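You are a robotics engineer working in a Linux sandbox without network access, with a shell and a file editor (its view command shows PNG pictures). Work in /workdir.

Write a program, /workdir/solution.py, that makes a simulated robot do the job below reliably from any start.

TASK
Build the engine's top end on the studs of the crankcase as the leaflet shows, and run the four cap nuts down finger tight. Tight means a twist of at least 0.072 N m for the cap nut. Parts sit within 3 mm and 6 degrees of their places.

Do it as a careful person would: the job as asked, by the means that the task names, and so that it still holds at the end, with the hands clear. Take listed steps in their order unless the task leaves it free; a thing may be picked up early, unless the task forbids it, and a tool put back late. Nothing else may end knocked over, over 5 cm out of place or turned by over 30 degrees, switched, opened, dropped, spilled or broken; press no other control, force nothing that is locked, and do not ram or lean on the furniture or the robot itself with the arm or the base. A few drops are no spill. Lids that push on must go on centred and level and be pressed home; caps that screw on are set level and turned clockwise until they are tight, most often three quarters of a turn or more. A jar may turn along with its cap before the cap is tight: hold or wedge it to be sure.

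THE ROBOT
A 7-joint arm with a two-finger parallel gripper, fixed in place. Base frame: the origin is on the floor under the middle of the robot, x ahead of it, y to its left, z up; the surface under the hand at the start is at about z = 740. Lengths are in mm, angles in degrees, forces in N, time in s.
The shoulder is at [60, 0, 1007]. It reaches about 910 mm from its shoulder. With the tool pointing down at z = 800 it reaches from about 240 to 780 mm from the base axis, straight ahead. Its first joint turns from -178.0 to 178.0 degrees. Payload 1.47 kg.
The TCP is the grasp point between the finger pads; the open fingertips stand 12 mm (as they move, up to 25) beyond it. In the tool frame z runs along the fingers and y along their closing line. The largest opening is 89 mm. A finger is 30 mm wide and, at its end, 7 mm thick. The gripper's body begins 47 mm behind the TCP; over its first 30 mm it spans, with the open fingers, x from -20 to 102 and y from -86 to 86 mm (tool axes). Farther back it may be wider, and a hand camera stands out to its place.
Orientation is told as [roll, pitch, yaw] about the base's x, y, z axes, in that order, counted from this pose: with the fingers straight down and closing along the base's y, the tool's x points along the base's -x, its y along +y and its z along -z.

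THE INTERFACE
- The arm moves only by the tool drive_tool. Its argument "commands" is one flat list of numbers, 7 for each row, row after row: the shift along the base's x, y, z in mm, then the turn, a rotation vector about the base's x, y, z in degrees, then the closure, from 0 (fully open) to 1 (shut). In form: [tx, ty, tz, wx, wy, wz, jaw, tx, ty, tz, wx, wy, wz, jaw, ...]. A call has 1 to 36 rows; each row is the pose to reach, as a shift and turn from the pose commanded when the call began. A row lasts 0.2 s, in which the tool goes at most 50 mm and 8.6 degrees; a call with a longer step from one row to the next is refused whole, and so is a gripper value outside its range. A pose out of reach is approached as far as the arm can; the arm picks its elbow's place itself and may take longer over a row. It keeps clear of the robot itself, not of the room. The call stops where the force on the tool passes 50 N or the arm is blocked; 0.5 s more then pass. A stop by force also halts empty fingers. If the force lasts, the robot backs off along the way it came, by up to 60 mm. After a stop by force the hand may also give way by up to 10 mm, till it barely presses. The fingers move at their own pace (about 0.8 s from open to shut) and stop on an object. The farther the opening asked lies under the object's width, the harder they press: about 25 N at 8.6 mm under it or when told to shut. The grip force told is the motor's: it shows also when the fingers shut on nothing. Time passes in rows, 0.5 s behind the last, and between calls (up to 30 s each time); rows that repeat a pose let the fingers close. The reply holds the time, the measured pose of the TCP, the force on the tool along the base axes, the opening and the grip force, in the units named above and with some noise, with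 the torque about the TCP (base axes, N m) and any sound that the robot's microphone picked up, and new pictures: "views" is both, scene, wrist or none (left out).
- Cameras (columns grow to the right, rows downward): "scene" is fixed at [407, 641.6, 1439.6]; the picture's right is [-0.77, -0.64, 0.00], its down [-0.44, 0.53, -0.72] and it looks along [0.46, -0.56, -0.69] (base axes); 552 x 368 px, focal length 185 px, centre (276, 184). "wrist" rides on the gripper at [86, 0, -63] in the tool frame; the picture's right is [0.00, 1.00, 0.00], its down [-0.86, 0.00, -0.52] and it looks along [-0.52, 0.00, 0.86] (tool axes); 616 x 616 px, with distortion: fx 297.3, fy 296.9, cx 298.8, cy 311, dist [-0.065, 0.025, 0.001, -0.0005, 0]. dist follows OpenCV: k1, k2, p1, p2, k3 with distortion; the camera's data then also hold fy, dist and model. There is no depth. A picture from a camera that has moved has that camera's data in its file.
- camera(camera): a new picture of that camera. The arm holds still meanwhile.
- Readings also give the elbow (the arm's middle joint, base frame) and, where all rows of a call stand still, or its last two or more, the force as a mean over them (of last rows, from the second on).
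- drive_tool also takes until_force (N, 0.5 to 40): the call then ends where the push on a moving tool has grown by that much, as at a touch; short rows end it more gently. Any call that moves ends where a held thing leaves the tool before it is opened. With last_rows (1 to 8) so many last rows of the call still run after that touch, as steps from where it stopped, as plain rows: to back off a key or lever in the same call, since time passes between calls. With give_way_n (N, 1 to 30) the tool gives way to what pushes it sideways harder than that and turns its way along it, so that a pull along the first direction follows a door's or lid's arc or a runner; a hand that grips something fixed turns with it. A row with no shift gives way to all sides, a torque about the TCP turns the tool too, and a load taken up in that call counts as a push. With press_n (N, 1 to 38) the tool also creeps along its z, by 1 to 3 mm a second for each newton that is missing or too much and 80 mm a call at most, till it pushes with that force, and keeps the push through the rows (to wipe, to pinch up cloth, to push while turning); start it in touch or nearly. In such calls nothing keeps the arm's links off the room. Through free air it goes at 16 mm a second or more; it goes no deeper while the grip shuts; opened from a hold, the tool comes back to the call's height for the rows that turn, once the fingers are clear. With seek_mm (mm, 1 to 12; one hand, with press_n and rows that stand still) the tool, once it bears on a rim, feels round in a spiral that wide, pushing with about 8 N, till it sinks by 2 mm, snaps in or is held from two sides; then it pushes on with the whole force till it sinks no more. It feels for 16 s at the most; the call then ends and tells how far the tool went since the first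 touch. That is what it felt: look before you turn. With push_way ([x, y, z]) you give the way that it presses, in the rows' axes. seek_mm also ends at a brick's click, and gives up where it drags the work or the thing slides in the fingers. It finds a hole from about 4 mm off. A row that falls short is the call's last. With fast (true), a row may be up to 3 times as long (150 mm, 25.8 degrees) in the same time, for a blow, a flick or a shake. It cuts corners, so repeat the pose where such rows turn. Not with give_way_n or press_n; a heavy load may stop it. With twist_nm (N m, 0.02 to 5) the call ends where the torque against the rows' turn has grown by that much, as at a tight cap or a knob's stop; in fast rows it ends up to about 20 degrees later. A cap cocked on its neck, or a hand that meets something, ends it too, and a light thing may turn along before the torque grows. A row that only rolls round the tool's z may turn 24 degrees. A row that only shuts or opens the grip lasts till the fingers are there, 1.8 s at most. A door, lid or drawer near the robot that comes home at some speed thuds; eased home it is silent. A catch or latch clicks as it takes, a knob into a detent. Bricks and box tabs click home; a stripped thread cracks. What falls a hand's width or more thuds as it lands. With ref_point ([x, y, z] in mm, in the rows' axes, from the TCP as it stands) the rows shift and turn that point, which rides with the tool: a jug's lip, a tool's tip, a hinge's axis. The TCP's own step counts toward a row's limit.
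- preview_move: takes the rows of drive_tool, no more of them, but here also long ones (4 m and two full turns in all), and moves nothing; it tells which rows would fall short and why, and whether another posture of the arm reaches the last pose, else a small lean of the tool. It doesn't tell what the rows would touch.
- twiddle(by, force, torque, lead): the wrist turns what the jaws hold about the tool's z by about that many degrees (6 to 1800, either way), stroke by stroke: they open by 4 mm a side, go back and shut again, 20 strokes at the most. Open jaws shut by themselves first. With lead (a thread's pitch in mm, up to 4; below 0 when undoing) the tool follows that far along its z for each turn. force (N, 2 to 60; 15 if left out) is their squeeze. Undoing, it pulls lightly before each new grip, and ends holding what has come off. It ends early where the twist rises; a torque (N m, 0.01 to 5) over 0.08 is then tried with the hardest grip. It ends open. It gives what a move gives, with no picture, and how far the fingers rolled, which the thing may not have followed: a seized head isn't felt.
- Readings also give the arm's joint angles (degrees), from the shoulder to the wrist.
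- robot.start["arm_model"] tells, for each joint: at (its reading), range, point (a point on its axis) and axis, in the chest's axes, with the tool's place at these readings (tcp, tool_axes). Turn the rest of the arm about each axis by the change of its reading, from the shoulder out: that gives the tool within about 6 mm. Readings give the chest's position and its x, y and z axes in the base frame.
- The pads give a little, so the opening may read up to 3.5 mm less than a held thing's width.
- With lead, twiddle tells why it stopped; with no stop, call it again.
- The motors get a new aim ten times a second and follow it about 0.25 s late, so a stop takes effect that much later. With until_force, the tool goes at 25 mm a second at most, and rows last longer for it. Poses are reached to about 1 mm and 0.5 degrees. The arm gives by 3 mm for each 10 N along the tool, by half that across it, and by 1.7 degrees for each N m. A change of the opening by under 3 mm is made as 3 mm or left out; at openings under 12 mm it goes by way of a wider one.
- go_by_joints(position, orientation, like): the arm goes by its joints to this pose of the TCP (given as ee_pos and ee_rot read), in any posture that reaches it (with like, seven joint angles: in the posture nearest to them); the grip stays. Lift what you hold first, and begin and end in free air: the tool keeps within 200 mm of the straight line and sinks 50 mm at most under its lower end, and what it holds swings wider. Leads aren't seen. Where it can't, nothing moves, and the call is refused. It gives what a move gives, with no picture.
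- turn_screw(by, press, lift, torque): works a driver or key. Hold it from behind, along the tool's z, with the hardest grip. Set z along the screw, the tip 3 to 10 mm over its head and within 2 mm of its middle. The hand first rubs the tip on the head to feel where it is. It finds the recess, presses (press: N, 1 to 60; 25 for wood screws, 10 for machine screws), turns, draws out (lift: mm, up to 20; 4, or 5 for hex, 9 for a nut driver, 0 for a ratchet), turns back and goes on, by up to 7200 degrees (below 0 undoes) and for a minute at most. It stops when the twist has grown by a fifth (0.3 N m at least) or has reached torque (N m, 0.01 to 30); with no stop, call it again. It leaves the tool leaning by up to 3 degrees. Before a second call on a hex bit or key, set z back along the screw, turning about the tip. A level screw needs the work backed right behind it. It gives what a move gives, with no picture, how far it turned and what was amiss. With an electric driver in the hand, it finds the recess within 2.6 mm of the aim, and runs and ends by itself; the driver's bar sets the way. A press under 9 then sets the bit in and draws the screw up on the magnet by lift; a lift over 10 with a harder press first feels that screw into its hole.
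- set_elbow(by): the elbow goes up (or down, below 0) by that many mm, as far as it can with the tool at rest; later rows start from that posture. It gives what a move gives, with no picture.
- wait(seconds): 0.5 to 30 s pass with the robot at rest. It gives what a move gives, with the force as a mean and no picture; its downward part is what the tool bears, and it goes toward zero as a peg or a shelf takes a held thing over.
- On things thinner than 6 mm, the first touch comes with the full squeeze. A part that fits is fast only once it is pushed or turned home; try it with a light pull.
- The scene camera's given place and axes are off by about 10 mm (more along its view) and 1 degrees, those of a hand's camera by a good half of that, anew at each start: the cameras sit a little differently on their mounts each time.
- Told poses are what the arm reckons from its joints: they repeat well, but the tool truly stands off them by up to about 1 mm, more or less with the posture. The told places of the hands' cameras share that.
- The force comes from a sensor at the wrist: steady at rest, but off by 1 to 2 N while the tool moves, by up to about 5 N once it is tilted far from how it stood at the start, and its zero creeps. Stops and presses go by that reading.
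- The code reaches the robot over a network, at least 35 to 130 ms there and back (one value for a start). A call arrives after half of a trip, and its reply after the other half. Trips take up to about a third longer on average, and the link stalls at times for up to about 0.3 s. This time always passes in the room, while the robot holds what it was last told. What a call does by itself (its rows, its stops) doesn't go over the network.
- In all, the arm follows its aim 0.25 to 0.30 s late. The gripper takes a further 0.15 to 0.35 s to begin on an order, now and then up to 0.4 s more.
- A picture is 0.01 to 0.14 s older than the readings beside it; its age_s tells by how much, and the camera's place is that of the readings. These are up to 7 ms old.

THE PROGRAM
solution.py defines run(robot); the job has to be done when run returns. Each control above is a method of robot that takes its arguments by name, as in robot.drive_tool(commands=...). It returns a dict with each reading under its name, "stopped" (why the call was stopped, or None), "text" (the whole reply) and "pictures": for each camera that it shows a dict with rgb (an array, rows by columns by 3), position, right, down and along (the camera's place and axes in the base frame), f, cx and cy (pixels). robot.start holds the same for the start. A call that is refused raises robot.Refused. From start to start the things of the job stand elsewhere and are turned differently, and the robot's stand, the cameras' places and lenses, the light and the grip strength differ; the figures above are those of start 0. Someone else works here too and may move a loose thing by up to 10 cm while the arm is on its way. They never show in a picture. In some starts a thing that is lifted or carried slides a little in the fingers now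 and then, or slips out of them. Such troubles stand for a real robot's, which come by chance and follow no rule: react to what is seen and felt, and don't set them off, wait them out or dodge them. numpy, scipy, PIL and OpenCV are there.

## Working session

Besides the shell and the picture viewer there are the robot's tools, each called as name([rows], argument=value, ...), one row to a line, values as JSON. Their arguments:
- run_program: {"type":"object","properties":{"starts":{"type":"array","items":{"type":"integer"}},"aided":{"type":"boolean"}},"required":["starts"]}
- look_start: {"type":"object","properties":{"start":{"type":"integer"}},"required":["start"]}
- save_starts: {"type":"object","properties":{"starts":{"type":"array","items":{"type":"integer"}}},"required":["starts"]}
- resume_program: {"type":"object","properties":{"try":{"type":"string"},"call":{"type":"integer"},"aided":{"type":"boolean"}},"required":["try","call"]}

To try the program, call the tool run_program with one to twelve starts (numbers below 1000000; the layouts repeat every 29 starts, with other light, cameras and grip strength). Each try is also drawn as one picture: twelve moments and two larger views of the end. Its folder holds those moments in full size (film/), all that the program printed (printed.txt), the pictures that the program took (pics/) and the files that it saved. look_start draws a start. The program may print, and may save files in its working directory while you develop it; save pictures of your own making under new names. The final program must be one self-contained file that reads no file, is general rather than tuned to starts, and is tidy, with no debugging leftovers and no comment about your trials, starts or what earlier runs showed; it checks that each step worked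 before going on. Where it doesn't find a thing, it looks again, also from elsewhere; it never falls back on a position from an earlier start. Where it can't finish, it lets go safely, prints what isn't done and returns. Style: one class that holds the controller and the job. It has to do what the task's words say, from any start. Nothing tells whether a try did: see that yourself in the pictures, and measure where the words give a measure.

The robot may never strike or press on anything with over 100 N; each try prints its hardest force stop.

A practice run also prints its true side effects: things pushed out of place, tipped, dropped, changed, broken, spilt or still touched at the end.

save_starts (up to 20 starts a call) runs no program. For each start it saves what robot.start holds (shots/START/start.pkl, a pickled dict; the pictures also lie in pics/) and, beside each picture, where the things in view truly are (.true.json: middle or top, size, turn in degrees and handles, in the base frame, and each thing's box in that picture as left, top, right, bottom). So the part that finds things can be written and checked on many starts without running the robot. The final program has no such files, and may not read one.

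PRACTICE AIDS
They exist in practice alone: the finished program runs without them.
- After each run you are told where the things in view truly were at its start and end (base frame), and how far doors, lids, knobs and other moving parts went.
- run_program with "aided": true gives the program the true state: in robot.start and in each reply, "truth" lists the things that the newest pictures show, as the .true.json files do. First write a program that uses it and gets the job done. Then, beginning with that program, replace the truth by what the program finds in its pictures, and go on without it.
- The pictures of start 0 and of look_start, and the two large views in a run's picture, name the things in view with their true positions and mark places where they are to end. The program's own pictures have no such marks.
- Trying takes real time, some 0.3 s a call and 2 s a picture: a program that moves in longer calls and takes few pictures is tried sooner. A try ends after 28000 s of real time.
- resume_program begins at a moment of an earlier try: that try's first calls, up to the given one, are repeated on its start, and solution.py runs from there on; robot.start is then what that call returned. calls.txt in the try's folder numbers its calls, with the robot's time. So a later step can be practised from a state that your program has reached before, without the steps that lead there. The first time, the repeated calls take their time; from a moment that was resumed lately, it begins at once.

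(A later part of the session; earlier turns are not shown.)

```bash
cd /workdir; cat src/60_grasps.py
```

```text
    # ------------------------------------------------------------------ ways to take a thing

    @staticmethod
    def pinch(point, rotation, on_pad, opening, hold, cost, squeeze=0.0, roll=0.0, skew=0.0):
        """A grasp that puts a spot of the pads, given as (x, distance from the tips), at a point.

        A part that is taken with the hand rolled or skewed comes square to the pads as they shut.
        The hand may stay higher by `spare`, and the pads will still cover the point.
        """
        x, depth = on_pad
        askew = spin(skew * UP) @ rotation @ spin((roll, 0, 0))
        down = -askew[2]
        spare = min((depth - 1) / down[2], (13 - x * np.sign(down[0])) / (abs(down[0]) + 1e-6))
        spot = pose((-x, 0, depth + hold / 2 * abs(down[1]) - tip_reach(hold)))
        return Record(tool=pose(point, askew) @ spot, square=pose(point, rotation) @ spot, spare=max(spare, 0.0),
                      opening=opening, hold=hold, widths=(hold, min(hold + 9, FULL_OPEN)), squeeze=squeeze, cost=cost,
                      exact=not (roll or skew))

    def grasps(self, thing):
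        """All the ways to take a thing, with what speaks against each as its cost."""
        if thing.part.tint:
            return self.gasket_grasps(thing)
        if thing.part in CASTINGS:
            return itertools.chain(self.casting_grasps(thing), self.boss_grasps(thing) if thing.part is COVER else ())
        if thing.part is CAMSHAFT:
            return self.camshaft_grasps(thing)
        if lying(thing.pose):
            return self.lying_grasps(thing)
        if abs(thing.pose[2, 2]) < 0.9:
            return ()
        return itertools.chain(self.standing_grasps(thing), self.corner_grasps(thing) if self.tucked(thing) else ())

    def tucked(self, thing):
        """Whether a small thing is in one of the corners under the crankcase's round ends."""
        return thing.part in (DOWEL, NUT) and bool(self.drum_gap(carry(thing.pose, bulk(thing.part))) < 28)

    def gasket_grasps(self, thing):
        """Grasps across the whole gasket, or across a strip of its rim; the pads' lower corners hold it."""
        frame, (end, flank) = thing.pose, STRIPS[thing.part]
        strips = ((0, 38.3, end, 10, 3), (90, 37.1, flank, 10, 14), (270, 37.1, flank, 10, 14), (180, 63.1, 7.4, 6, 18))
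        for side, lean, depth in itertools.product((0, 180), (0, 20, 35, 39, -20, -35, -45, -52), (4.5, 2.5)):
            on_pad, cost = (15 * np.sign(lean), 0), abs(lean) / 30 + 6 * (4.5 - depth)
            usual = round(bearing(side)[0] * 27 * np.sign(lean)) or -5
            for x in sorted({usual, -27, -13, 0, 13, 27}):
                yield self.pinch(carry(frame, (x, 0, -depth)), frame[:3, :3] @ attitude(side, lean), on_pad, 84, 74,
                                 cost + 10 * (x != usual), 71)
            for way, rim, strip, play, extra in strips if lean else ():
                yield self.pinch(carry(frame, (rim - strip / 2) * bearing(way) - (depth + 0.5) * UP),
                                 frame[:3, :3] @ attitude(side + way + 90, lean), on_pad, strip + play, strip,
                                 cost + extra, strip - 4)

    def casting_grasps(self, thing):
        """Grasps of the cover's body, or of a side wall of the barrel or the head."""
        part, frame = thing.part, thing.pose
        x, y, opening, hold = {BARREL: (0, 33, 37, 26), HEAD: (-6, 32.3, 38, 27), COVER: (-2, 0, 58, 44)}[part]
        leans = (0, 10, -10, 20, -20) + (30, -30, 38, -40) * (part is COVER or bool(self.on_engine(thing)))
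        for side, wall, lean, roll in itertools.product((0, 180), (1, -1), leans, (0, 8, 15) + (22,) * (part is COVER)):
            depth = 17 - 15 * np.sin(np.radians(abs(lean))) - hold / 2 * np.sin(np.radians(roll))
            key = np.clip(depth / 2, 3, 7)
            if y or roll or wall > 0:
                yield self.pinch(carry(frame, (x, wall * y, -key)), frame[:3, :3] @ attitude(side, lean),
                                 (lean / 6, max(depth - key, 2) + abs(lean) / 10), opening, hold,
                                 side / 360 + abs(lean) / 7 + roll / 2.5, roll=roll * wall * (1 if side else -1))

    def boss_grasps(self, thing):
        """Grasps of one of the cover's bosses, from outside."""
        for (x, y), way, lean, roll in itertools.product(STUDS, (1, -1), (0, 15, 28), (0, 10, -10)):
            corner = carry(thing.pose, (x, 23.5 * np.sign(y), 30 * np.sin(np.radians(lean)) - 21 if lean else -15))
            yield self.pinch(corner, thing.pose[:3, :3] @ attitude(90 * way * np.sign(y), way * lean), (-15 * way, 0),
                             27, 16, 7 + x / 28 + lean / 7 + abs(roll) / 2.5, roll=roll)

    def camshaft_grasps(self, thing):
        """Grasps end to end, by the lobes, or by the inner bearing."""
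        axis = thing.pose[:3, 2]
        level = spin((0, 0, heading(axis))) @ spin((0, angle_between(axis, UP) - 90, 0))
        for side, lean in itertools.product((0, 180), (0, 15, -15, 30, -30, -45)):
            for x, roll in itertools.product((0, 8, -8), (0, 6, -6)):
                yield self.pinch(carry(thing.pose, (0, 0, -1)), level @ attitude(side + 90, lean), (x, 3), FULL_OPEN, 80,
                                 abs(lean) / 10 + abs(x) / 6 + abs(roll) / 3, roll=roll)
            for (along, hold, cost), roll in itertools.product(((9, 21, 4), (-9, 26, 6)), range(-30, 31, 10)):
                for opening in (hold + 10, hold + 6):
                    yield self.pinch(carry(thing.pose, (0, 0, along)), level @ attitude(side, lean, roll), (0, 6), opening,
                                     hold, cost + side / 360 + abs(lean) / 10 + abs(roll) / 7 + (hold + 10 - opening) / 3)

    def standing_grasps(self, thing):
        """Grasps of a dowel or nut that stands on either end."""
        part, upright = thing.part, thing.pose[2, 2] > 0
        foot = carry(thing.pose, (0, 0, 0 if upright else part.height))
        key, reach, hold = (11.5, 8, 10) if part is DOWEL else (7.5, 4, 13) if upright else (14, 5, 15.5)
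        for side, lean, x, roll, play in itertools.product(range(0, 360, 15), (0, 12, -12, 24, -24, 30, -30, 36, -40, -50, -60),
                                                           (0, 6, -6, 11, -11), (0, 12, -12, 24, -24), (13, 7)):
            if x * lean > -150 and (play < 10 or not roll):
                yield self.pinch(foot + key * UP, attitude(side, lean), (x, reach * np.cos(np.radians(lean))),
                                 hold + play + abs(roll) / 6, hold,
                                 abs(lean) / 20 + abs(x) / 15 + abs(roll) / 5 + (13 - play) / 4, roll=roll)

    def corner_grasps(self, thing):
        """Grasps of a standing dowel or nut with no more than a corner of the pads past its axis."""
        part, upright = thing.part, thing.pose[2, 2] > 0
        foot = carry(thing.pose, (0, 0, 0 if upright else part.height))
        key, hold = (11.5, 10) if part is DOWEL else (6.5, 13) if upright else (12, 15.5)
        corner = heading(self.engine[:3, :2] @ np.sign(carry(inverse(self.engine), foot)[:2]))
        for side, end, lean, roll, past, play in itertools.product(corner + np.arange(-44, 45, 4), (1, -1), range(0, 25, 4),
                                                                   range(-10, 11, 5), (3, 5), (6, 4)):
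            grasp = self.pinch(foot + key * UP - past * bearing(side), attitude(side + 90 - 90 * end, end * lean),
                               (-15 * end, 0), hold + play + round(abs(roll) / 10), hold,
                               14 - 1.5 * past - play / 2 + abs(roll) / 4, roll=roll)
            grasp.spare, grasp.exact = 2.5, False
            yield grasp

    def lying_grasps(self, thing):
        """Grasps of a dowel or nut on its side: across its axis, or end to end."""
        part, radius = thing.part, thing.part.profile[0, 1]
        middle, axis = self.middle(part, thing.pose), heading(thing.pose[:3, 2])
        cloud = carry(thing.pose, bulk(part))
        for turn, skew in itertools.product((0, 180, 90, 270), (0, 15, -15, 30, -30, 45, -45)):
            hold = part.height if turn % 180 else 2 * radius
            point = middle if turn % 180 or part is DOWEL else carry(thing.pose, (0, 0, 2))
            closing = bearing(axis + turn + skew + 90)
            spread = (cloud - point) @ closing
            point = point + closing * (spread.min() + spread.max()) / 2
            for lean, x, roll, play in itertools.product((0, 15, -15, 25, -25, 35, -35, -45, -55), (0, 6, -6, 11, -11),
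                                                         (0, 10, -10), (12, 6)):
                if x * lean > -150 and (play < 10 or not roll):
                    yield self.pinch(point, attitude(axis + turn, lean), (x, min(4.0, radius - 1.5)), np.ptp(spread) + play,
                                     hold, abs(lean) / 40 + abs(x) / 15 + abs(roll) / 4 + abs(skew) / 10 + (12 - play) / 4
                                     + turn % 180 / 90, roll=roll, skew=skew)

    def snatches(self, thing):
        """Grasps through the middle of a dowel or nut from any side, however it rests; it may turn as the pads shut."""
        middle = self.middle(thing.part, thing.pose)
        cloud, hold = carry(thing.pose, bulk(thing.part)) - middle, 12 if thing.part is DOWEL else 14
        for side, lean, roll in itertools.product(range(0, 360, 5), (0, 12, -12, 24, -24, 35, -35, -45, -55),
                                                  (0, 12, -12, 24, -24)):
            rotation = attitude(side, lean, roll)
            spread = cloud @ rotation[:, 1]
            point = middle + rotation[:, 1] * (spread.min() + spread.max()) / 2
            for x, play in itertools.product(range(-12, 13, 2), (10, 4)):
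                if x * lean > -150 and (play < 10 or not roll):
                    grasp = self.pinch(point, rotation, (x, 4), round(np.ptp(spread) + play), hold,
                                       abs(lean) / 30 + abs(x) / 10 + abs(roll) / 5 + (np.ptp(spread) - play) / 3)
                    grasp.exact = False
                    yield grasp

    # ------------------------------------------------------------------ choosing a grasp

    def play(self, chart, tool, widths, level):
        """The hand's leeway while its fingers go from one opening to another."""
        return min(self.leeway(chart, tool, width, level) for width in widths)

    def room(self, chart, tool, widths):
        """The highest level of margins that the hand keeps at a pose that is free."""
        return next((level - 1 for level in (1, 2, 3) if self.play(chart, tool, widths, level) < 0), 3)

    def reachable(self, chart, tool, width, load=None):
        """Whether the arm can come straight down to a pose, and get there from above the studs."""
        joints = self.posture(tool)
        if joints is None or self.barred(tool) or self.leeway(chart, tool, width, 0, joints) < 0:
            return False
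        way = self.ascent(tool, joints, CRUISE)
        return len(way) > 1 and not way[1].drawn and way[-1].tool[2, 3] >= self.bench + CRUISE and all(
            self.leeway(chart, step.tool, width, 1, step.joints, load) >= 0 for step in way if step.drawn)

    def fit_in(self, chart, thing, grasp, tucked):
        """Raises a grasp clear of what is under it, and adds to its cost; False if there is no room for it.

        The hand comes to a thing from above, or along its fingers if the thing is tucked under an overhang.
        """
        widths = grasp.opening, grasp.hold
        lift = max(0.0, 0.5 - self.play(chart, grasp.tool, widths, 0))
        if lift > grasp.spare + 0.5:
            return False
        grasp.tool = shifted(grasp.tool, lift * UP)
        grasp.start = grasp.tool @ pose(-SLANT_IN * UP) if tucked else shifted(grasp.tool, 25 * UP)
        grasp.grip = inverse(shifted(grasp.square, lift * UP)) @ thing.pose
        if thing.part is DOWEL and grasp.grip[2, 2] > 0:
            grasp.grip = grasp.grip @ pose(DOWEL.height * UP, TOOL_DOWN)
        room = self.room(chart, grasp.tool, widths)
        for fineness in (1, 3) if tucked else ():
            clearance = min(self.case_gap(grasp.tool, width, fineness) for width in widths)
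            if clearance < 0.4:
                return False
            grasp.cost += 2 * max(2 - clearance, 0)
        grasp.cost += 3 * lift / (grasp.spare + 1) + CRAMPED[room]
        grasp.cost += 4 * sum(np.all(np.less(gap(grasp.tool, tool), (12, 25))) for tool in self.failed)
        return True

    def choose(self, thing, seat, without=()):
        """The best grasp, or None. Its plan leads onto the seat or, if that is better, to a free place on the bench."""
        best = self.best_of(self.grasps(thing), thing, seat, without)
        if best is None and thing.part in (DOWEL, NUT):
            return self.best_of(self.snatches(thing), thing, seat, without)
        return best

    def best_of(self, grasps, thing, seat, without):
        part, chart, sites = thing.part, self.chart([thing, *without]), self.sites(thing)
        tucked = self.tucked(thing)
        under = self.close_chart([thing, self.drums, *without]) if tucked else chart
        queue = sorted((grasp.cost, rank, grasp, False) for rank, grasp in enumerate(grasps))
        plans, best, tried, floor = {}, None, 0, DETOUR * (1 + thing.relaid) * (seat is None)
        while queue and not (best and (queue[0][0] + floor >= best.cost or tried > 25)):
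            _, rank, grasp, fitted = heapq.heappop(queue)
            if not fitted:
                if self.fit_in(under, thing, grasp, tucked):
                    heapq.heappush(queue, (grasp.cost, rank, grasp, True))
                continue
            if (joints := self.posture(grasp.tool)) is None:
                continue
            direct = grasp.exact or part not in (DOWEL, NUT)
            key = (direct, *np.round(grasp.grip[:3, 2:] * (30, 0.7)).flat) if part in (DOWEL, NUT) else rank
            if key not in plans:
                plans[key] = self.plan(chart, thing, seat if direct else None, sites, grasp.grip, grasp.widths)
                tried += best is not None
            if plan := plans[key]:
                grasp.cost, grasp.seats = grasp.cost + self.strain(joints) + plan.cost, plan.seats
                stages = [(under, grasp.tool)] + [(chart, grasp.start)] * tucked
                if (not best or grasp.cost < best.cost) and all(
                        self.reachable(*stage, grasp.opening, carry(grasp.grip, bulk(part))) for stage in stages):
                    best = grasp
        return best

    def plan(self, chart, thing, seat, sites, grip, widths):
        """What is best done with a thing in this grip, or None; each setting down makes the next one dearer."""
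        seating = None if seat is None else self.seating(chart, thing.part, seat, grip, widths)
        detour = DETOUR * (1 + thing.relaid)
        if seating and seating.cost < detour:
            return seating
        parking = self.parking(chart, thing.part, sites, grip, widths)
        if parking:
            parking.cost += detour
        return min(filter(None, (seating, parking)), key=lambda plan: plan.cost, default=None)

    def seating(self, chart, part, seat, grip, widths):
        """The best way to bring a held part down onto its seat: the part's pose there, and how far it must fall."""
        entry, least, best = self.entry_height(part, seat), DOWEL_FALL * (part is DOWEL), None
        if part is NUT and (angle_between(grip[:3, 2], -UP) > 4 or np.hypot(*grip[:2, 3]) > 2.5):
            return None
        for turn in range(0, 360, 15) if part in (DOWEL, NUT) else (0,):
            target = seat @ flat(0, 0, 0, turn)
            above = shifted(target, entry * UP) @ inverse(grip)
            falls = [max(least, entry - self.play(chart, above, widths, level)) for level in (0, 1)]
            cost = (falls[0] - least) / (4 if part.tint else 12) + min(falls[1] - falls[0], 20) / 30
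            if falls[0] > entry - 6 or best and cost >= best.cost:
                continue
            low = shifted(target, falls[0] * UP) @ inverse(grip)
            joints = self.posture(shifted(above, HOVER * UP))
            if joints is not None and (lower := self.posture(low, joints)) is not None:
                cost += abs(joints[6]) / 200 + self.strain(joints) / 2
                if (not best or cost < best.cost) and self.leeway(chart, low, widths[1], 0, lower) > -0.1:
                    best = Record(seats=True, target=target, fall=falls[0], entry=entry, cost=cost)
        return best

    def entry_height(self, part, seat):
        """How far over its seat a part is when it meets the studs' tips."""
        return self.engine[2, 3] + STUD_TIP - carry(seat, bulk(part))[:, 2].min()

    def sites(self, thing):
        """A few free, level places to set a thing down; for a gasket, the free places on the rack."""
        part, relief = thing.part, self.relief([thing])
        if part.tint:
            places = [rack.pose @ flat(0, y, part.height, yaw) @ pose((12.4, 0, 0))
                      for rack in self.things if rack.part is RACK for y in (-112, 0, 112) for yaw in (0, 180)]
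            return [place for place in places if gap(place, thing.pose)[0] > 50
                    and self.lookup(relief, carry(place, bulk(part))).max() < place[2, 3] - part.height + 0.3]
        grid = self.lattice(self.area, *AREA, 4)
        heights = cv2.dilate(relief, disc(2))[::4, ::4] - self.bench
        radius = (np.hypot(*np.ptp(bulk(part), axis=0)[:2]) / 2 if part in CASTINGS else part.height) / 4
        level = heights - cv2.erode(heights, disc(0.6 * radius + 4)) < 1
        free = cv2.dilate(heights, disc(radius + (0 if part in CASTINGS else 5))) < heights + 1
        edge = cv2.distanceTransform(self.bench_top[::4, ::4], cv2.DIST_L2, 5) * 4
        inside = (edge > 4 * radius + 24) & np.all(np.abs(self.cells(grid) - AREA) < SEARCHED - 4 * radius - 20, -1)
        reach = np.linalg.norm((grid - self.shoulder)[..., :2], axis=-1)
        room = cv2.distanceTransform(np.uint8(heights < 30), cv2.DIST_L2, 5) * 4
        merit = 8 + (np.minimum(room, 130) + np.minimum(edge, 110) - np.maximum(np.abs(reach - 480) - 80, 0)) / 40
        merit += np.minimum(cv2.distanceTransform(np.uint8(level & free), cv2.DIST_L2, 5), 5) / 5
        merit -= np.linalg.norm(grid - thing.pose[:3, 3], axis=-1) / 400
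        merit *= level & free & inside & (heights < 14) & (np.abs(reach - 490) < 190)
        return [pose(grid[top] + heights[top] * UP) for top in peaks(merit, 15, 1)[:4]]

    def parking(self, chart, part, sites, grip, widths):
        """The best way to set a held part down: the tool's pose, and the part's pose once it has come to rest."""
        axis, options = TOOL_DOWN @ grip[:3, 2], []
        hinge = unit(np.cross(axis, UP) + (0, 1e-6, 0))
        for rank, site in enumerate(sites):
            if part.tint:
                options.append((np.linalg.norm(site[:3, 3] - self.shoulder) / 200 - 2, site @ inverse(grip)))
                continue
            for (tilt, cost), side in itertools.product(RESTS.get(part, {0: 0}).items(), range(0, 360, 45)):
                tool = pose(rotation=spin(side * UP) @ spin(hinge * (angle_between(axis, UP) - tilt)) @ TOOL_DOWN)
                cloud = carry(tool @ grip, bulk(part))
                tool = shifted(tool, site[:3, 3] - np.r_[cloud[:, :2].mean(0), cloud[:, 2].min()])
                options.append((cost + rank / 3, tool))
        ranked = []
        for cost, tool in options:
            drop = max(0.3, -self.play(chart, tool, widths, 1))
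            if drop < (20 if part in (DOWEL, NUT) else 5):
                cost += drop / 8 + 3 * sum(gap(tool, old)[0] < 30 for old in self.failed)
                ranked.append((cost, shifted(tool, drop * UP), drop))
        for cost, tool, drop in sorted(ranked, key=first):
            if self.reachable(chart, tool, widths[1], carry(grip, bulk(part))) \
                    and (part.tint or not self.strain(self.solve(tool))):
                return Record(seats=False, tool=tool, rest=shifted(tool @ grip, -drop * UP), cost=cost)
        return None
```

```bash
cd /workdir; cat src/70_handling.py src/20_motion.py src/30_camera.py
```

```text
    # ------------------------------------------------------------------ handling

    def grip(self, thing, grasp):
        name = thing.part.name
        self.set_width(grasp.opening)
        path = self.approach(grasp.start)
        self.failed.append(grasp.tool)
        self.lower_by_steps(path)
        if not self.on_engine(thing):
            self.confirm(thing)
        if self.close_in(grasp.tool) > 2.5:
            raise Mishap(f"something is in the fingers' way to the {name}")
        self.set_width(grasp.squeeze)
        least = max(grasp.hold - 5, 0.7 * grasp.hold, grasp.squeeze + 1.2)
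        if not least < self.width < grasp.hold + 7:
            self.set_width(grasp.opening)
            if thing not in self.built:
                self.things.remove(thing)
                self.strayed = thing.part
            raise Mishap(f"the fingers did not get the {name}")
        self.things.remove(thing)
        self.held = Record(thing=thing, grip=grasp.grip, least=least, widths=grasp.widths)

    def take(self, thing, grasp):
        self.grip(thing, grasp)
        if not (self.glide(grasp.start, 5, until_force=20) and self.rise()):
            self.let_go(self.tool @ grasp.grip)
            raise Mishap(f"the {thing.part.name} does not come free")
        self.failed.pop()

    def let_go(self, frame):
        """Opens the fingers and leaves the thing, which is taken to be at that pose."""
        held, self.held = self.held, None
        self.set_width(held.widths[1])
        held.thing.pose = frame
        self.things.append(held.thing)
        self.rise()

    def inspect(self):
        """Measures how the held thing sits in the fingers; of a slim one, too little shows."""
        held, part = self.held, self.held.thing.part
        if part.profile is not None and self.width < 40:
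            return
        view, fits = self.snap(), []
        as_taken = self.fit_part([view], part, self.tool @ held.grip, (0.4, 0.3, 0.4, 0.4, 0.7, 0.4), (2, 2), self.tool)[1]
        for start in [np.zeros(3)] + [6 * bearing(angle)[[0, 2, 1]] for angle in range(0, 360, 60)]:
            frame, share = self.fit_part([view], part, self.tool @ shifted(held.grip, start), (3, 1, 3, 3, 5, 4),
                                         (10, 6, 4, 2, 2), self.tool)
            fits.append((share - 0.06 * start.any(), inverse(self.tool) @ frame))
        share, grip = max(fits, key=first)
        if share > 0.45 and (part in CASTINGS or as_taken < 0.33 and gap(grip, held.grip)[0] > 2.5):
            held.grip = grip

    def put_down(self):
        """Sets the held thing down at a free place or, if there is none, where it was taken from."""
        held, thing = self.held, self.held.thing
        plan = self.parking(self.chart(), thing.part, self.sites(thing), held.grip, held.widths)
        if plan is None and self.on_engine(thing):
            raise Mishap(f"there is no place to set the {thing.part.name} down")
        tool, rest = (plan.tool, plan.rest) if plan else (thing.pose @ inverse(held.grip), thing.pose)
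        self.failed.append(tool)
        self.lower_by_steps(self.approach(tool)[:-1])
        if self.close_in(tool) > 12:
            raise Mishap(f"the place for the {thing.part.name} is not free")
        self.failed.pop()
        thing.relaid += 1
        self.let_go(rest)

    def put_on(self, seat):
        """Brings the held part down the studs; False if it sits in the fingers so that this can't be done."""
        held = self.held
        part, chart, taken = held.thing.part, self.chart(), held.grip
        if plan := self.seating(chart, part, seat, taken, held.widths):
            self.travel(shifted(plan.target @ inverse(taken), (plan.entry + HOVER) * UP))
            self.inspect()
            as_taken = np.all(np.less(gap(taken, held.grip), 3))
            plan = self.seating(chart, part, seat, held.grip, held.widths) or as_taken and plan
        if not plan:
            return False
        goal = plan.target @ inverse(held.grip)
        self.travel(shifted(goal, (plan.entry + HOVER) * UP))
        self.settle(shifted(goal, (plan.entry + 8) * UP), 10)
        if part is NUT:
            self.start_nut(shifted(goal, plan.entry * UP))
            self.run_down(goal[2, 3])
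        else:
            self.lower(goal[2, 3] + max(plan.fall + 10, plan.entry - 20), goal[2, 3] + plan.fall)
        self.let_go(seat)
        return True

    def sink(self, height, pace, force=5):
        """Takes the tool straight down to a height; False if it meets something first."""
        way = height - self.aim[2, 3]
        return way > -0.2 or self.glide(shifted(self.aim, way * UP), pace, until_force=force)

    def lower(self, entered, height):
        """Takes the held part onto the studs and down them; a rigid one that bears on their tips feels its way in."""
        for _ in range(3):
            if self.sink(entered, 2) or self.held.thing.part.tint:
                break
            self.feel()
        if self.tool[2, 3] > entered + 2:
            raise Mishap(f"the {self.held.thing.part.name} does not go onto the studs")
        if any(self.sink(height + 10, 5) for _ in range(3)):
            self.sink(height, 1.5)

    def feel(self):
        self.pause(3, press_n=9, seek_mm=3, push_way=[0, 0, -1])
        self.aim = self.tool
        self.check_hold()

    def start_nut(self, entry):
        """Sets the held nut on its stud's tip."""
        self.glide(shifted(entry, -3.5 * UP), 1, until_force=4)
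        if self.tool[2, 3] > entry[2, 3] - 1.2:
            self.feel()
        off = self.tool[:3, 3] - entry[:3, 3]
        if off[2] > -1.2 or np.hypot(*off[:2]) > 2.5:
            raise Mishap("the cap nut does not find its stud")

    def turn_nut(self, by):
        """Turns the nut between the fingers; returns why that stopped, if it did."""
        axis, wrist = self.aim, self.joints[6]
        stopped = self.call("twiddle", by=by, force=15, torque=NUT_TWIST * (1 if by > 0 else 2),
                            lead=np.sign(by).item())["stopped"]
        self.aim, self.jaw = self.tool, 1 - self.width / FULL_OPEN if self.width > 17 else 1.0
        if not stopped:
            self.glide(self.aim @ flat(0, 0, 0, (wrist - self.joints[6]) / 2), 15)
            self.settle(shifted(axis, (self.tool[2, 3] - axis[2, 3]) * UP), 15)
        return stopped

    def run_down(self, height):
        """Turns the nut until it is tight, with the tool at about that height.

        A nut that binds high up is undone, and one that doesn't take is lifted off.
        """
        start = self.tool[2, 3]
        for _ in range(7):
            stopped = self.turn_nut(720)
            if self.tool[2, 3] < height - 4 or stopped and self.tool[2, 3] > height + 3.5:
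                break
            if stopped and self.tight(stopped):
                return
        self.turn_nut(-min(1800, 360 * (start - self.tool[2, 3] + 1)))
        self.set_width(0)
        self.check_hold()
        raise Mishap("the cap nut does not run down")

    def tighten(self, nut, seat):
        """Turns a nut that is on its stud until it is tight."""
        chart = self.chart([nut])
        grasps = [grasp for grasp in self.standing_grasps(nut) if grasp.cost == 0
                  and self.fit_in(chart, nut, grasp, False) and self.reachable(chart, grasp.tool, grasp.opening)]
        if not grasps:
            raise Mishap("a cap nut can't be got at")
        grasp = min(grasps, key=lambda grasp: grasp.cost + abs(self.solve(grasp.tool)[6]) / 200)
        self.grip(nut, grasp)
        self.failed.pop()
        self.run_down(grasp.tool[2, 3] + seat[2, 3] - nut.pose[2, 3])
        self.let_go(seat)

    @staticmethod
    def tight(stopped):
        twist = re.search(r"([\d.]+) N m", stopped)
        return "torque asked for" in stopped or bool(twist) and float(twist[1]) > 0.8 * NUT_TWIST

    # ------------------------------------------------------------------ kinematics

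    def forward(self, joints):
        """The tool's pose, and each joint's point and axis."""
        rotation, shift, points, axes = np.eye(3), np.zeros(3), [], []
        for point, axis, angle in zip(self.arm.points, self.arm.axes, joints - self.arm.at):
            points.append(rotation @ point + shift)
            axes.append(rotation @ axis)
            rotation = rotation @ spin(axis * angle)
            shift = points[-1] - rotation @ point
        return pose(shift, rotation) @ self.arm.tool, np.array(points), np.array(axes)

    def solve(self, goal, seed=None):
        """Elbow-up joint angles for a tool pose, or None."""
        wrist = carry(goal, (0, 0, -247)) - self.shoulder
        if np.linalg.norm(wrist) > 722:
            return None
        if seed is None:
            azimuth = heading(wrist)
            seed = [azimuth, 10, 0, 100, 0, 80, wrap(azimuth - heading(goal[:3, 1]) - 90)]
        joints = np.array(seed, float)
        ease = np.array([1, 1, 0.05, 1, 1, 1, 1])
        for _ in range(25):
            tool, points, axes = self.forward(joints)
            error = np.r_[(goal[:3, 3] - tool[:3, 3]) / 300, np.radians(turn_of(goal @ inverse(tool)))]
            if np.abs(error).max() < 1e-3:
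                break
            jacobian = np.vstack([np.cross(axes, tool[:3, 3] - points).T / 300, axes.T]) * ease
            step = ease * (jacobian.T @ np.linalg.solve(jacobian @ jacobian.T + 2e-4 * np.eye(6), error))
            joints += np.degrees(step * min(1.0, 0.5 / np.abs(step).max()))
        else:
            return None
        return joints

    def joints_for(self, goal):
        if (joints := self.solve(goal)) is None:
            raise Mishap("a place is out of the arm's reach")
        return joints

    def posture(self, goal, seed=None, spare=1.0):
        """Joint angles for a pose that keep so much of the usual reserve from their limits, or None."""
        joints = self.solve(goal, seed)
        if joints is None or not spare:
            return joints
        low, high = (self.arm.limits + spare * JOINT_RESERVE * (1, -1)).T
        return joints if np.all((low < joints) & (joints < high)) and joints[5] > 12 * spare else None

    @staticmethod
    def strain(joints):
        """How near the wrist is to turning over, as a cost."""
        return max(12 + 0.6 * max(abs(joints[4]) - 30, 0) - joints[5], 0) / 10

    def barred(self, tool):
        """Whether the arm has lately failed to get to a pose much like this one."""
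        return any(np.linalg.norm(tool[:2, 3] - other[:2, 3]) < 60 and gap(tool, other)[1] < 20 for other in self.unreached)

    # ------------------------------------------------------------------ moving

    def read(self, reply):
        rotation = Rotation.from_euler("xyz", reply["ee_rot"], degrees=True).as_matrix()
        self.tool = pose(reply["ee_pos"], rotation @ TOOL_DOWN)
        self.joints = np.array(reply["joint angles"], float)
        self.force = np.array(reply.get("mean force", reply["wrist_force"]), float)
        self.width = reply["gripper_width"]
        self.reply = reply
        return reply

    def call(self, control, **arguments):
        try:
            return self.read(getattr(self.robot, control)(**arguments))
        except self.robot.Refused as refusal:
            self.aim = self.tool
            raise Mishap(f"a move was refused: {refusal}") from None

    def drive(self, rows, **options):
        return self.call("drive_tool", commands=[float(value) for row in rows for value in (*row, self.jaw)], **options)

    def pause(self, rows=1, **options):
        return self.drive(np.zeros((rows, 6)), **options)

    def swing(self, goal, joints):
        """Goes to a pose by the joints; False if the robot finds no way there."""
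        angles = Rotation.from_matrix(goal[:3, :3] @ TOOL_DOWN).as_euler("xyz", degrees=True)
        try:
            self.call("go_by_joints", position=goal[:3, 3].tolist(), orientation=angles.tolist(), like=joints.tolist())
        except Mishap:
            return False
        self.aim = self.tool if self.reply["stopped"] else goal
        self.check_hold()
        return True

    def follow(self, path, **options):
        """Drives through poses, one to a row; False if it stopped or fell short."""
        for start in range(0, len(path), 22):
            poses = path[start:start + 22]
            rows = [np.r_[goal[:3, 3] - self.aim[:3, 3], turn_of(goal @ inverse(self.aim))] for goal in poses]
            stopped = self.drive(rows, **options)["stopped"]
            arrived = not stopped and np.all(np.less(gap(self.tool, poses[-1]), (6, 3)))
            self.aim = poses[-1] if arrived else self.tool
            self.check_hold()
            if not arrived:
                return False
        return True

    def glide(self, goal, pace=30.0, **options):
        """A straight move of `pace` mm a row at the most."""
        length, angle = gap(self.aim, goal)
        count = int(max(length / pace, angle / min(7.5, pace / 3))) + 1
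        return self.follow([blend(self.aim, goal, part / count) for part in range(1, count + 1)], **options)

    def settle(self, goal, pace=30.0):
        """A straight move through free air, corrected for what the arm gives under its load."""
        for _ in range(4):
            if not self.glide(goal, pace):
                return False
            length, angle = gap(self.tool, goal)
            if length < 0.6 and angle < 0.35:
                break
            self.aim = blend(self.aim, self.tool, 1.0 if length > 1.3 else 0.5)
        return length < 2

    def set_width(self, width):
        self.jaw = float(np.clip(1 - width / FULL_OPEN, 0, 1))
        self.pause()
        self.pause(2)

    def check_hold(self):
        if self.held and (self.width < self.held.least or "left" in (self.reply["stopped"] or "")):
            self.strayed, self.held = self.held.thing.part, None
            raise Mishap(f"the {self.strayed.name} has left the fingers")

    # ------------------------------------------------------------------ the hand camera

    def snap(self):
        """A picture from the hand, at rest."""
        picture = self.pause(views="wrist")["pictures"]["wrist"]
        told = np.array([picture["right"], picture["down"], picture["along"]]).T
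        told = Rotation.from_matrix(told).as_matrix()
        if self.mount is None:
            self.mount = pose(told.T @ (picture["position"] - self.tool[:3, 3]))
            self.told_axes = self.tool[:3, :3].T @ told
        lens = np.array([[picture["f"], 0, picture["cx"]], [0, picture["fy"], picture["cy"]], [0, 0, 1]])
        return self.develop(self.expose(picture["rgb"], lens=lens, dist=np.array(picture["dist"], float),
                                        told=pose(self.tool[:3, 3], told), tool=self.tool.copy(), width=self.width))

    @staticmethod
    def expose(rgb, **values):
        shades = cv2.GaussianBlur(np.sqrt(np.float32(rgb) + 4), (0, 0), 0.7)
        return Record(grey=cv2.cvtColor(np.ascontiguousarray(rgb), cv2.COLOR_RGB2GRAY),
                      shades=np.uint16(SHADE_STEPS * shades), **values)

    def develop(self, view):
        """Sets the camera's true pose, and the mask of what the hand doesn't hide."""
        view.eye = view.told @ self.mount
        view.clear = np.ones_like(view.grey)
        weights = np.linspace(0, 1, 6)[:, None, None, None]
        for piece in hand_pieces(view.width)[:9]:
            points = (weights * piece[:, None] + (1 - weights) * piece[None]).reshape(-1, 3)
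            local = carry(inverse(view.eye) @ view.tool, points)
            ahead = np.hypot(local[:, 0], local[:, 1]) < 2.2 * local[:, 2]
            if ahead.sum() > 2:
                pixels = self.project(view, carry(view.tool, points[ahead]))
                cv2.fillConvexPoly(view.clear, cv2.convexHull(np.round(pixels).astype(np.int32)), 0)
        view.clear[[0, -1]] = view.clear[:, [0, -1]] = 0
        view.clear = cv2.erode(view.clear, np.ones((5, 5), np.uint8))
        return view

    @staticmethod
    def project(view, points):
        local = carry(inverse(view.eye), points)
        depth = np.maximum(local[..., 2], 0.3 * np.hypot(local[..., 0], local[..., 1]) + 1e-6)
        x, y = local[..., 0] / depth, local[..., 1] / depth
        k1, k2, p1, p2, k3 = view.dist
        r = x * x + y * y
        gain = 1 + r * (k1 + r * (k2 + r * k3))
        u = x * gain + 2 * p1 * x * y + p2 * (r + 2 * x * x)
        v = y * gain + 2 * p2 * x * y + p1 * (r + 2 * y * y)
        return np.stack([u * view.lens[0, 0] + view.lens[0, 2], v * view.lens[1, 1] + view.lens[1, 2]], -1)

    @staticmethod
    def sight_lines(view, pixels):
        """Directions in the camera's frame, with a depth of one."""
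        pixels = np.asarray(pixels, float).reshape(-1, 1, 2)
        plane = cv2.undistortPointsIter(pixels, view.lens, view.dist, None, None, (3, 20, 1e-8))[:, 0]
        return np.c_[plane, np.ones(len(plane))]

    @staticmethod
    def sample(image, pixels, mode=cv2.INTER_LINEAR):
        flat_pixels = np.asarray(pixels, np.float32).reshape(-1, 2)
        count = len(flat_pixels)
        padded = np.resize(flat_pixels, (count // 512 + 1, 512, 2))
        values = cv2.remap(image, padded, None, mode, borderMode=cv2.BORDER_REPLICATE)
        return values.reshape(-1, *image.shape[2:])[:count].reshape(*np.shape(pixels)[:-1], *image.shape[2:])

    @staticmethod
    def lattice(frame, half_x, half_y, step):
        """Points of a level grid round a frame's origin: rows along y, columns along x."""
        x, y = np.meshgrid(np.arange(-half_x, half_x + step / 2, step), np.arange(-half_y, half_y + step / 2, step))
        return carry(frame, np.stack([x, y, np.zeros_like(x)], -1))

    def shades(self, view, pixels):
        return self.sample(view.shades, pixels) * (self.balance / SHADE_STEPS)

    def balance_colours(self, views):
        """Takes out the cast of the light and the camera, going by the green of the bench."""
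        shades = np.vstack([view.shades[::6, ::6].reshape(-1, 3) for view in views]) / SHADE_STEPS
        red, yellow = tint_of(shades).T
        green = shades[(np.abs(yellow - red - 0.38) < 0.16) & (red < 0.15)]
        if len(green) > 300:
            self.balance = BENCH_SHADE / np.median(green, 0)

    def unhidden(self, view, pixels):
        return self.sample(view.clear, pixels, cv2.INTER_NEAREST) > 0

    def rectify(self, view, points):
        """The picture's shades at the points, and where it shows them."""
        pixels = self.project(view, points)
        return self.shades(view, pixels), self.unhidden(view, pixels)

    def calibrate(self, views):
        """Finds how the camera truly sits on the hand from features that the pictures share."""
        sift, matcher = cv2.SIFT_create(1500, contrastThreshold=0.015, enable_precise_upscale=True), cv2.BFMatcher()
        features = []
        for view in views:
            mask = cv2.erode(view.clear, np.ones((51, 51), np.uint8))
            spots, marks = sift.detectAndCompute(view.grey, mask)
            features.append((self.sight_lines(view, [spot.pt for spot in spots]), marks))
        pairs, lines = [], []
        for i, j in itertools.combinations(range(len(views)), 2):
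            for best, second in matcher.knnMatch(features[i][1], features[j][1], k=2):
                if best.distance < 0.7 * second.distance:
                    pairs.append((i, j))
                    lines.append((features[i][0][best.queryIdx], features[j][0][best.trainIdx]))
        pairs, lines = np.array(pairs), unit(lines)
        told, mount = np.array([view.told for view in views]), self.mount

        def misses(change, chosen):
            eyes = (told @ mount @ pose(change[:3], spin(change[3:])))[pairs[chosen]]
            rays = np.einsum("nkij,nkj->nki", eyes[..., :3, :3], lines[chosen])
            base = eyes[:, 1, :3, 3] - eyes[:, 0, :3, 3]
            normals = np.cross(base[:, None], rays)
            return 300 * np.sum(rays[:, 0] * normals[:, 1], -1) / np.sqrt(np.sum(normals ** 2, (1, 2)) + 1e-6)

        change = np.zeros(6)
        for gate, scale in ((30, 4), (6, 1), (2, 0.4)):
            chosen = np.abs(misses(change, slice(None))) < gate
            change = least_squares(misses, change, args=(chosen,), loss="cauchy", f_scale=scale).x
        self.mount = mount @ pose(change[:3], spin(change[3:]))
        for view in views:
            self.develop(view)
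        return np.sum(np.abs(misses(change, slice(None))) < 1)

    def camera_pose(self, eye, side, tilt):
        """The tool pose that puts the camera at `eye`, looking away from `side`, `tilt` off the vertical."""
        rotation = attitude(side, tilt - CAMERA_PITCH)
        return pose(eye - rotation @ self.told_axes @ self.mount[:3, 3], rotation)
```

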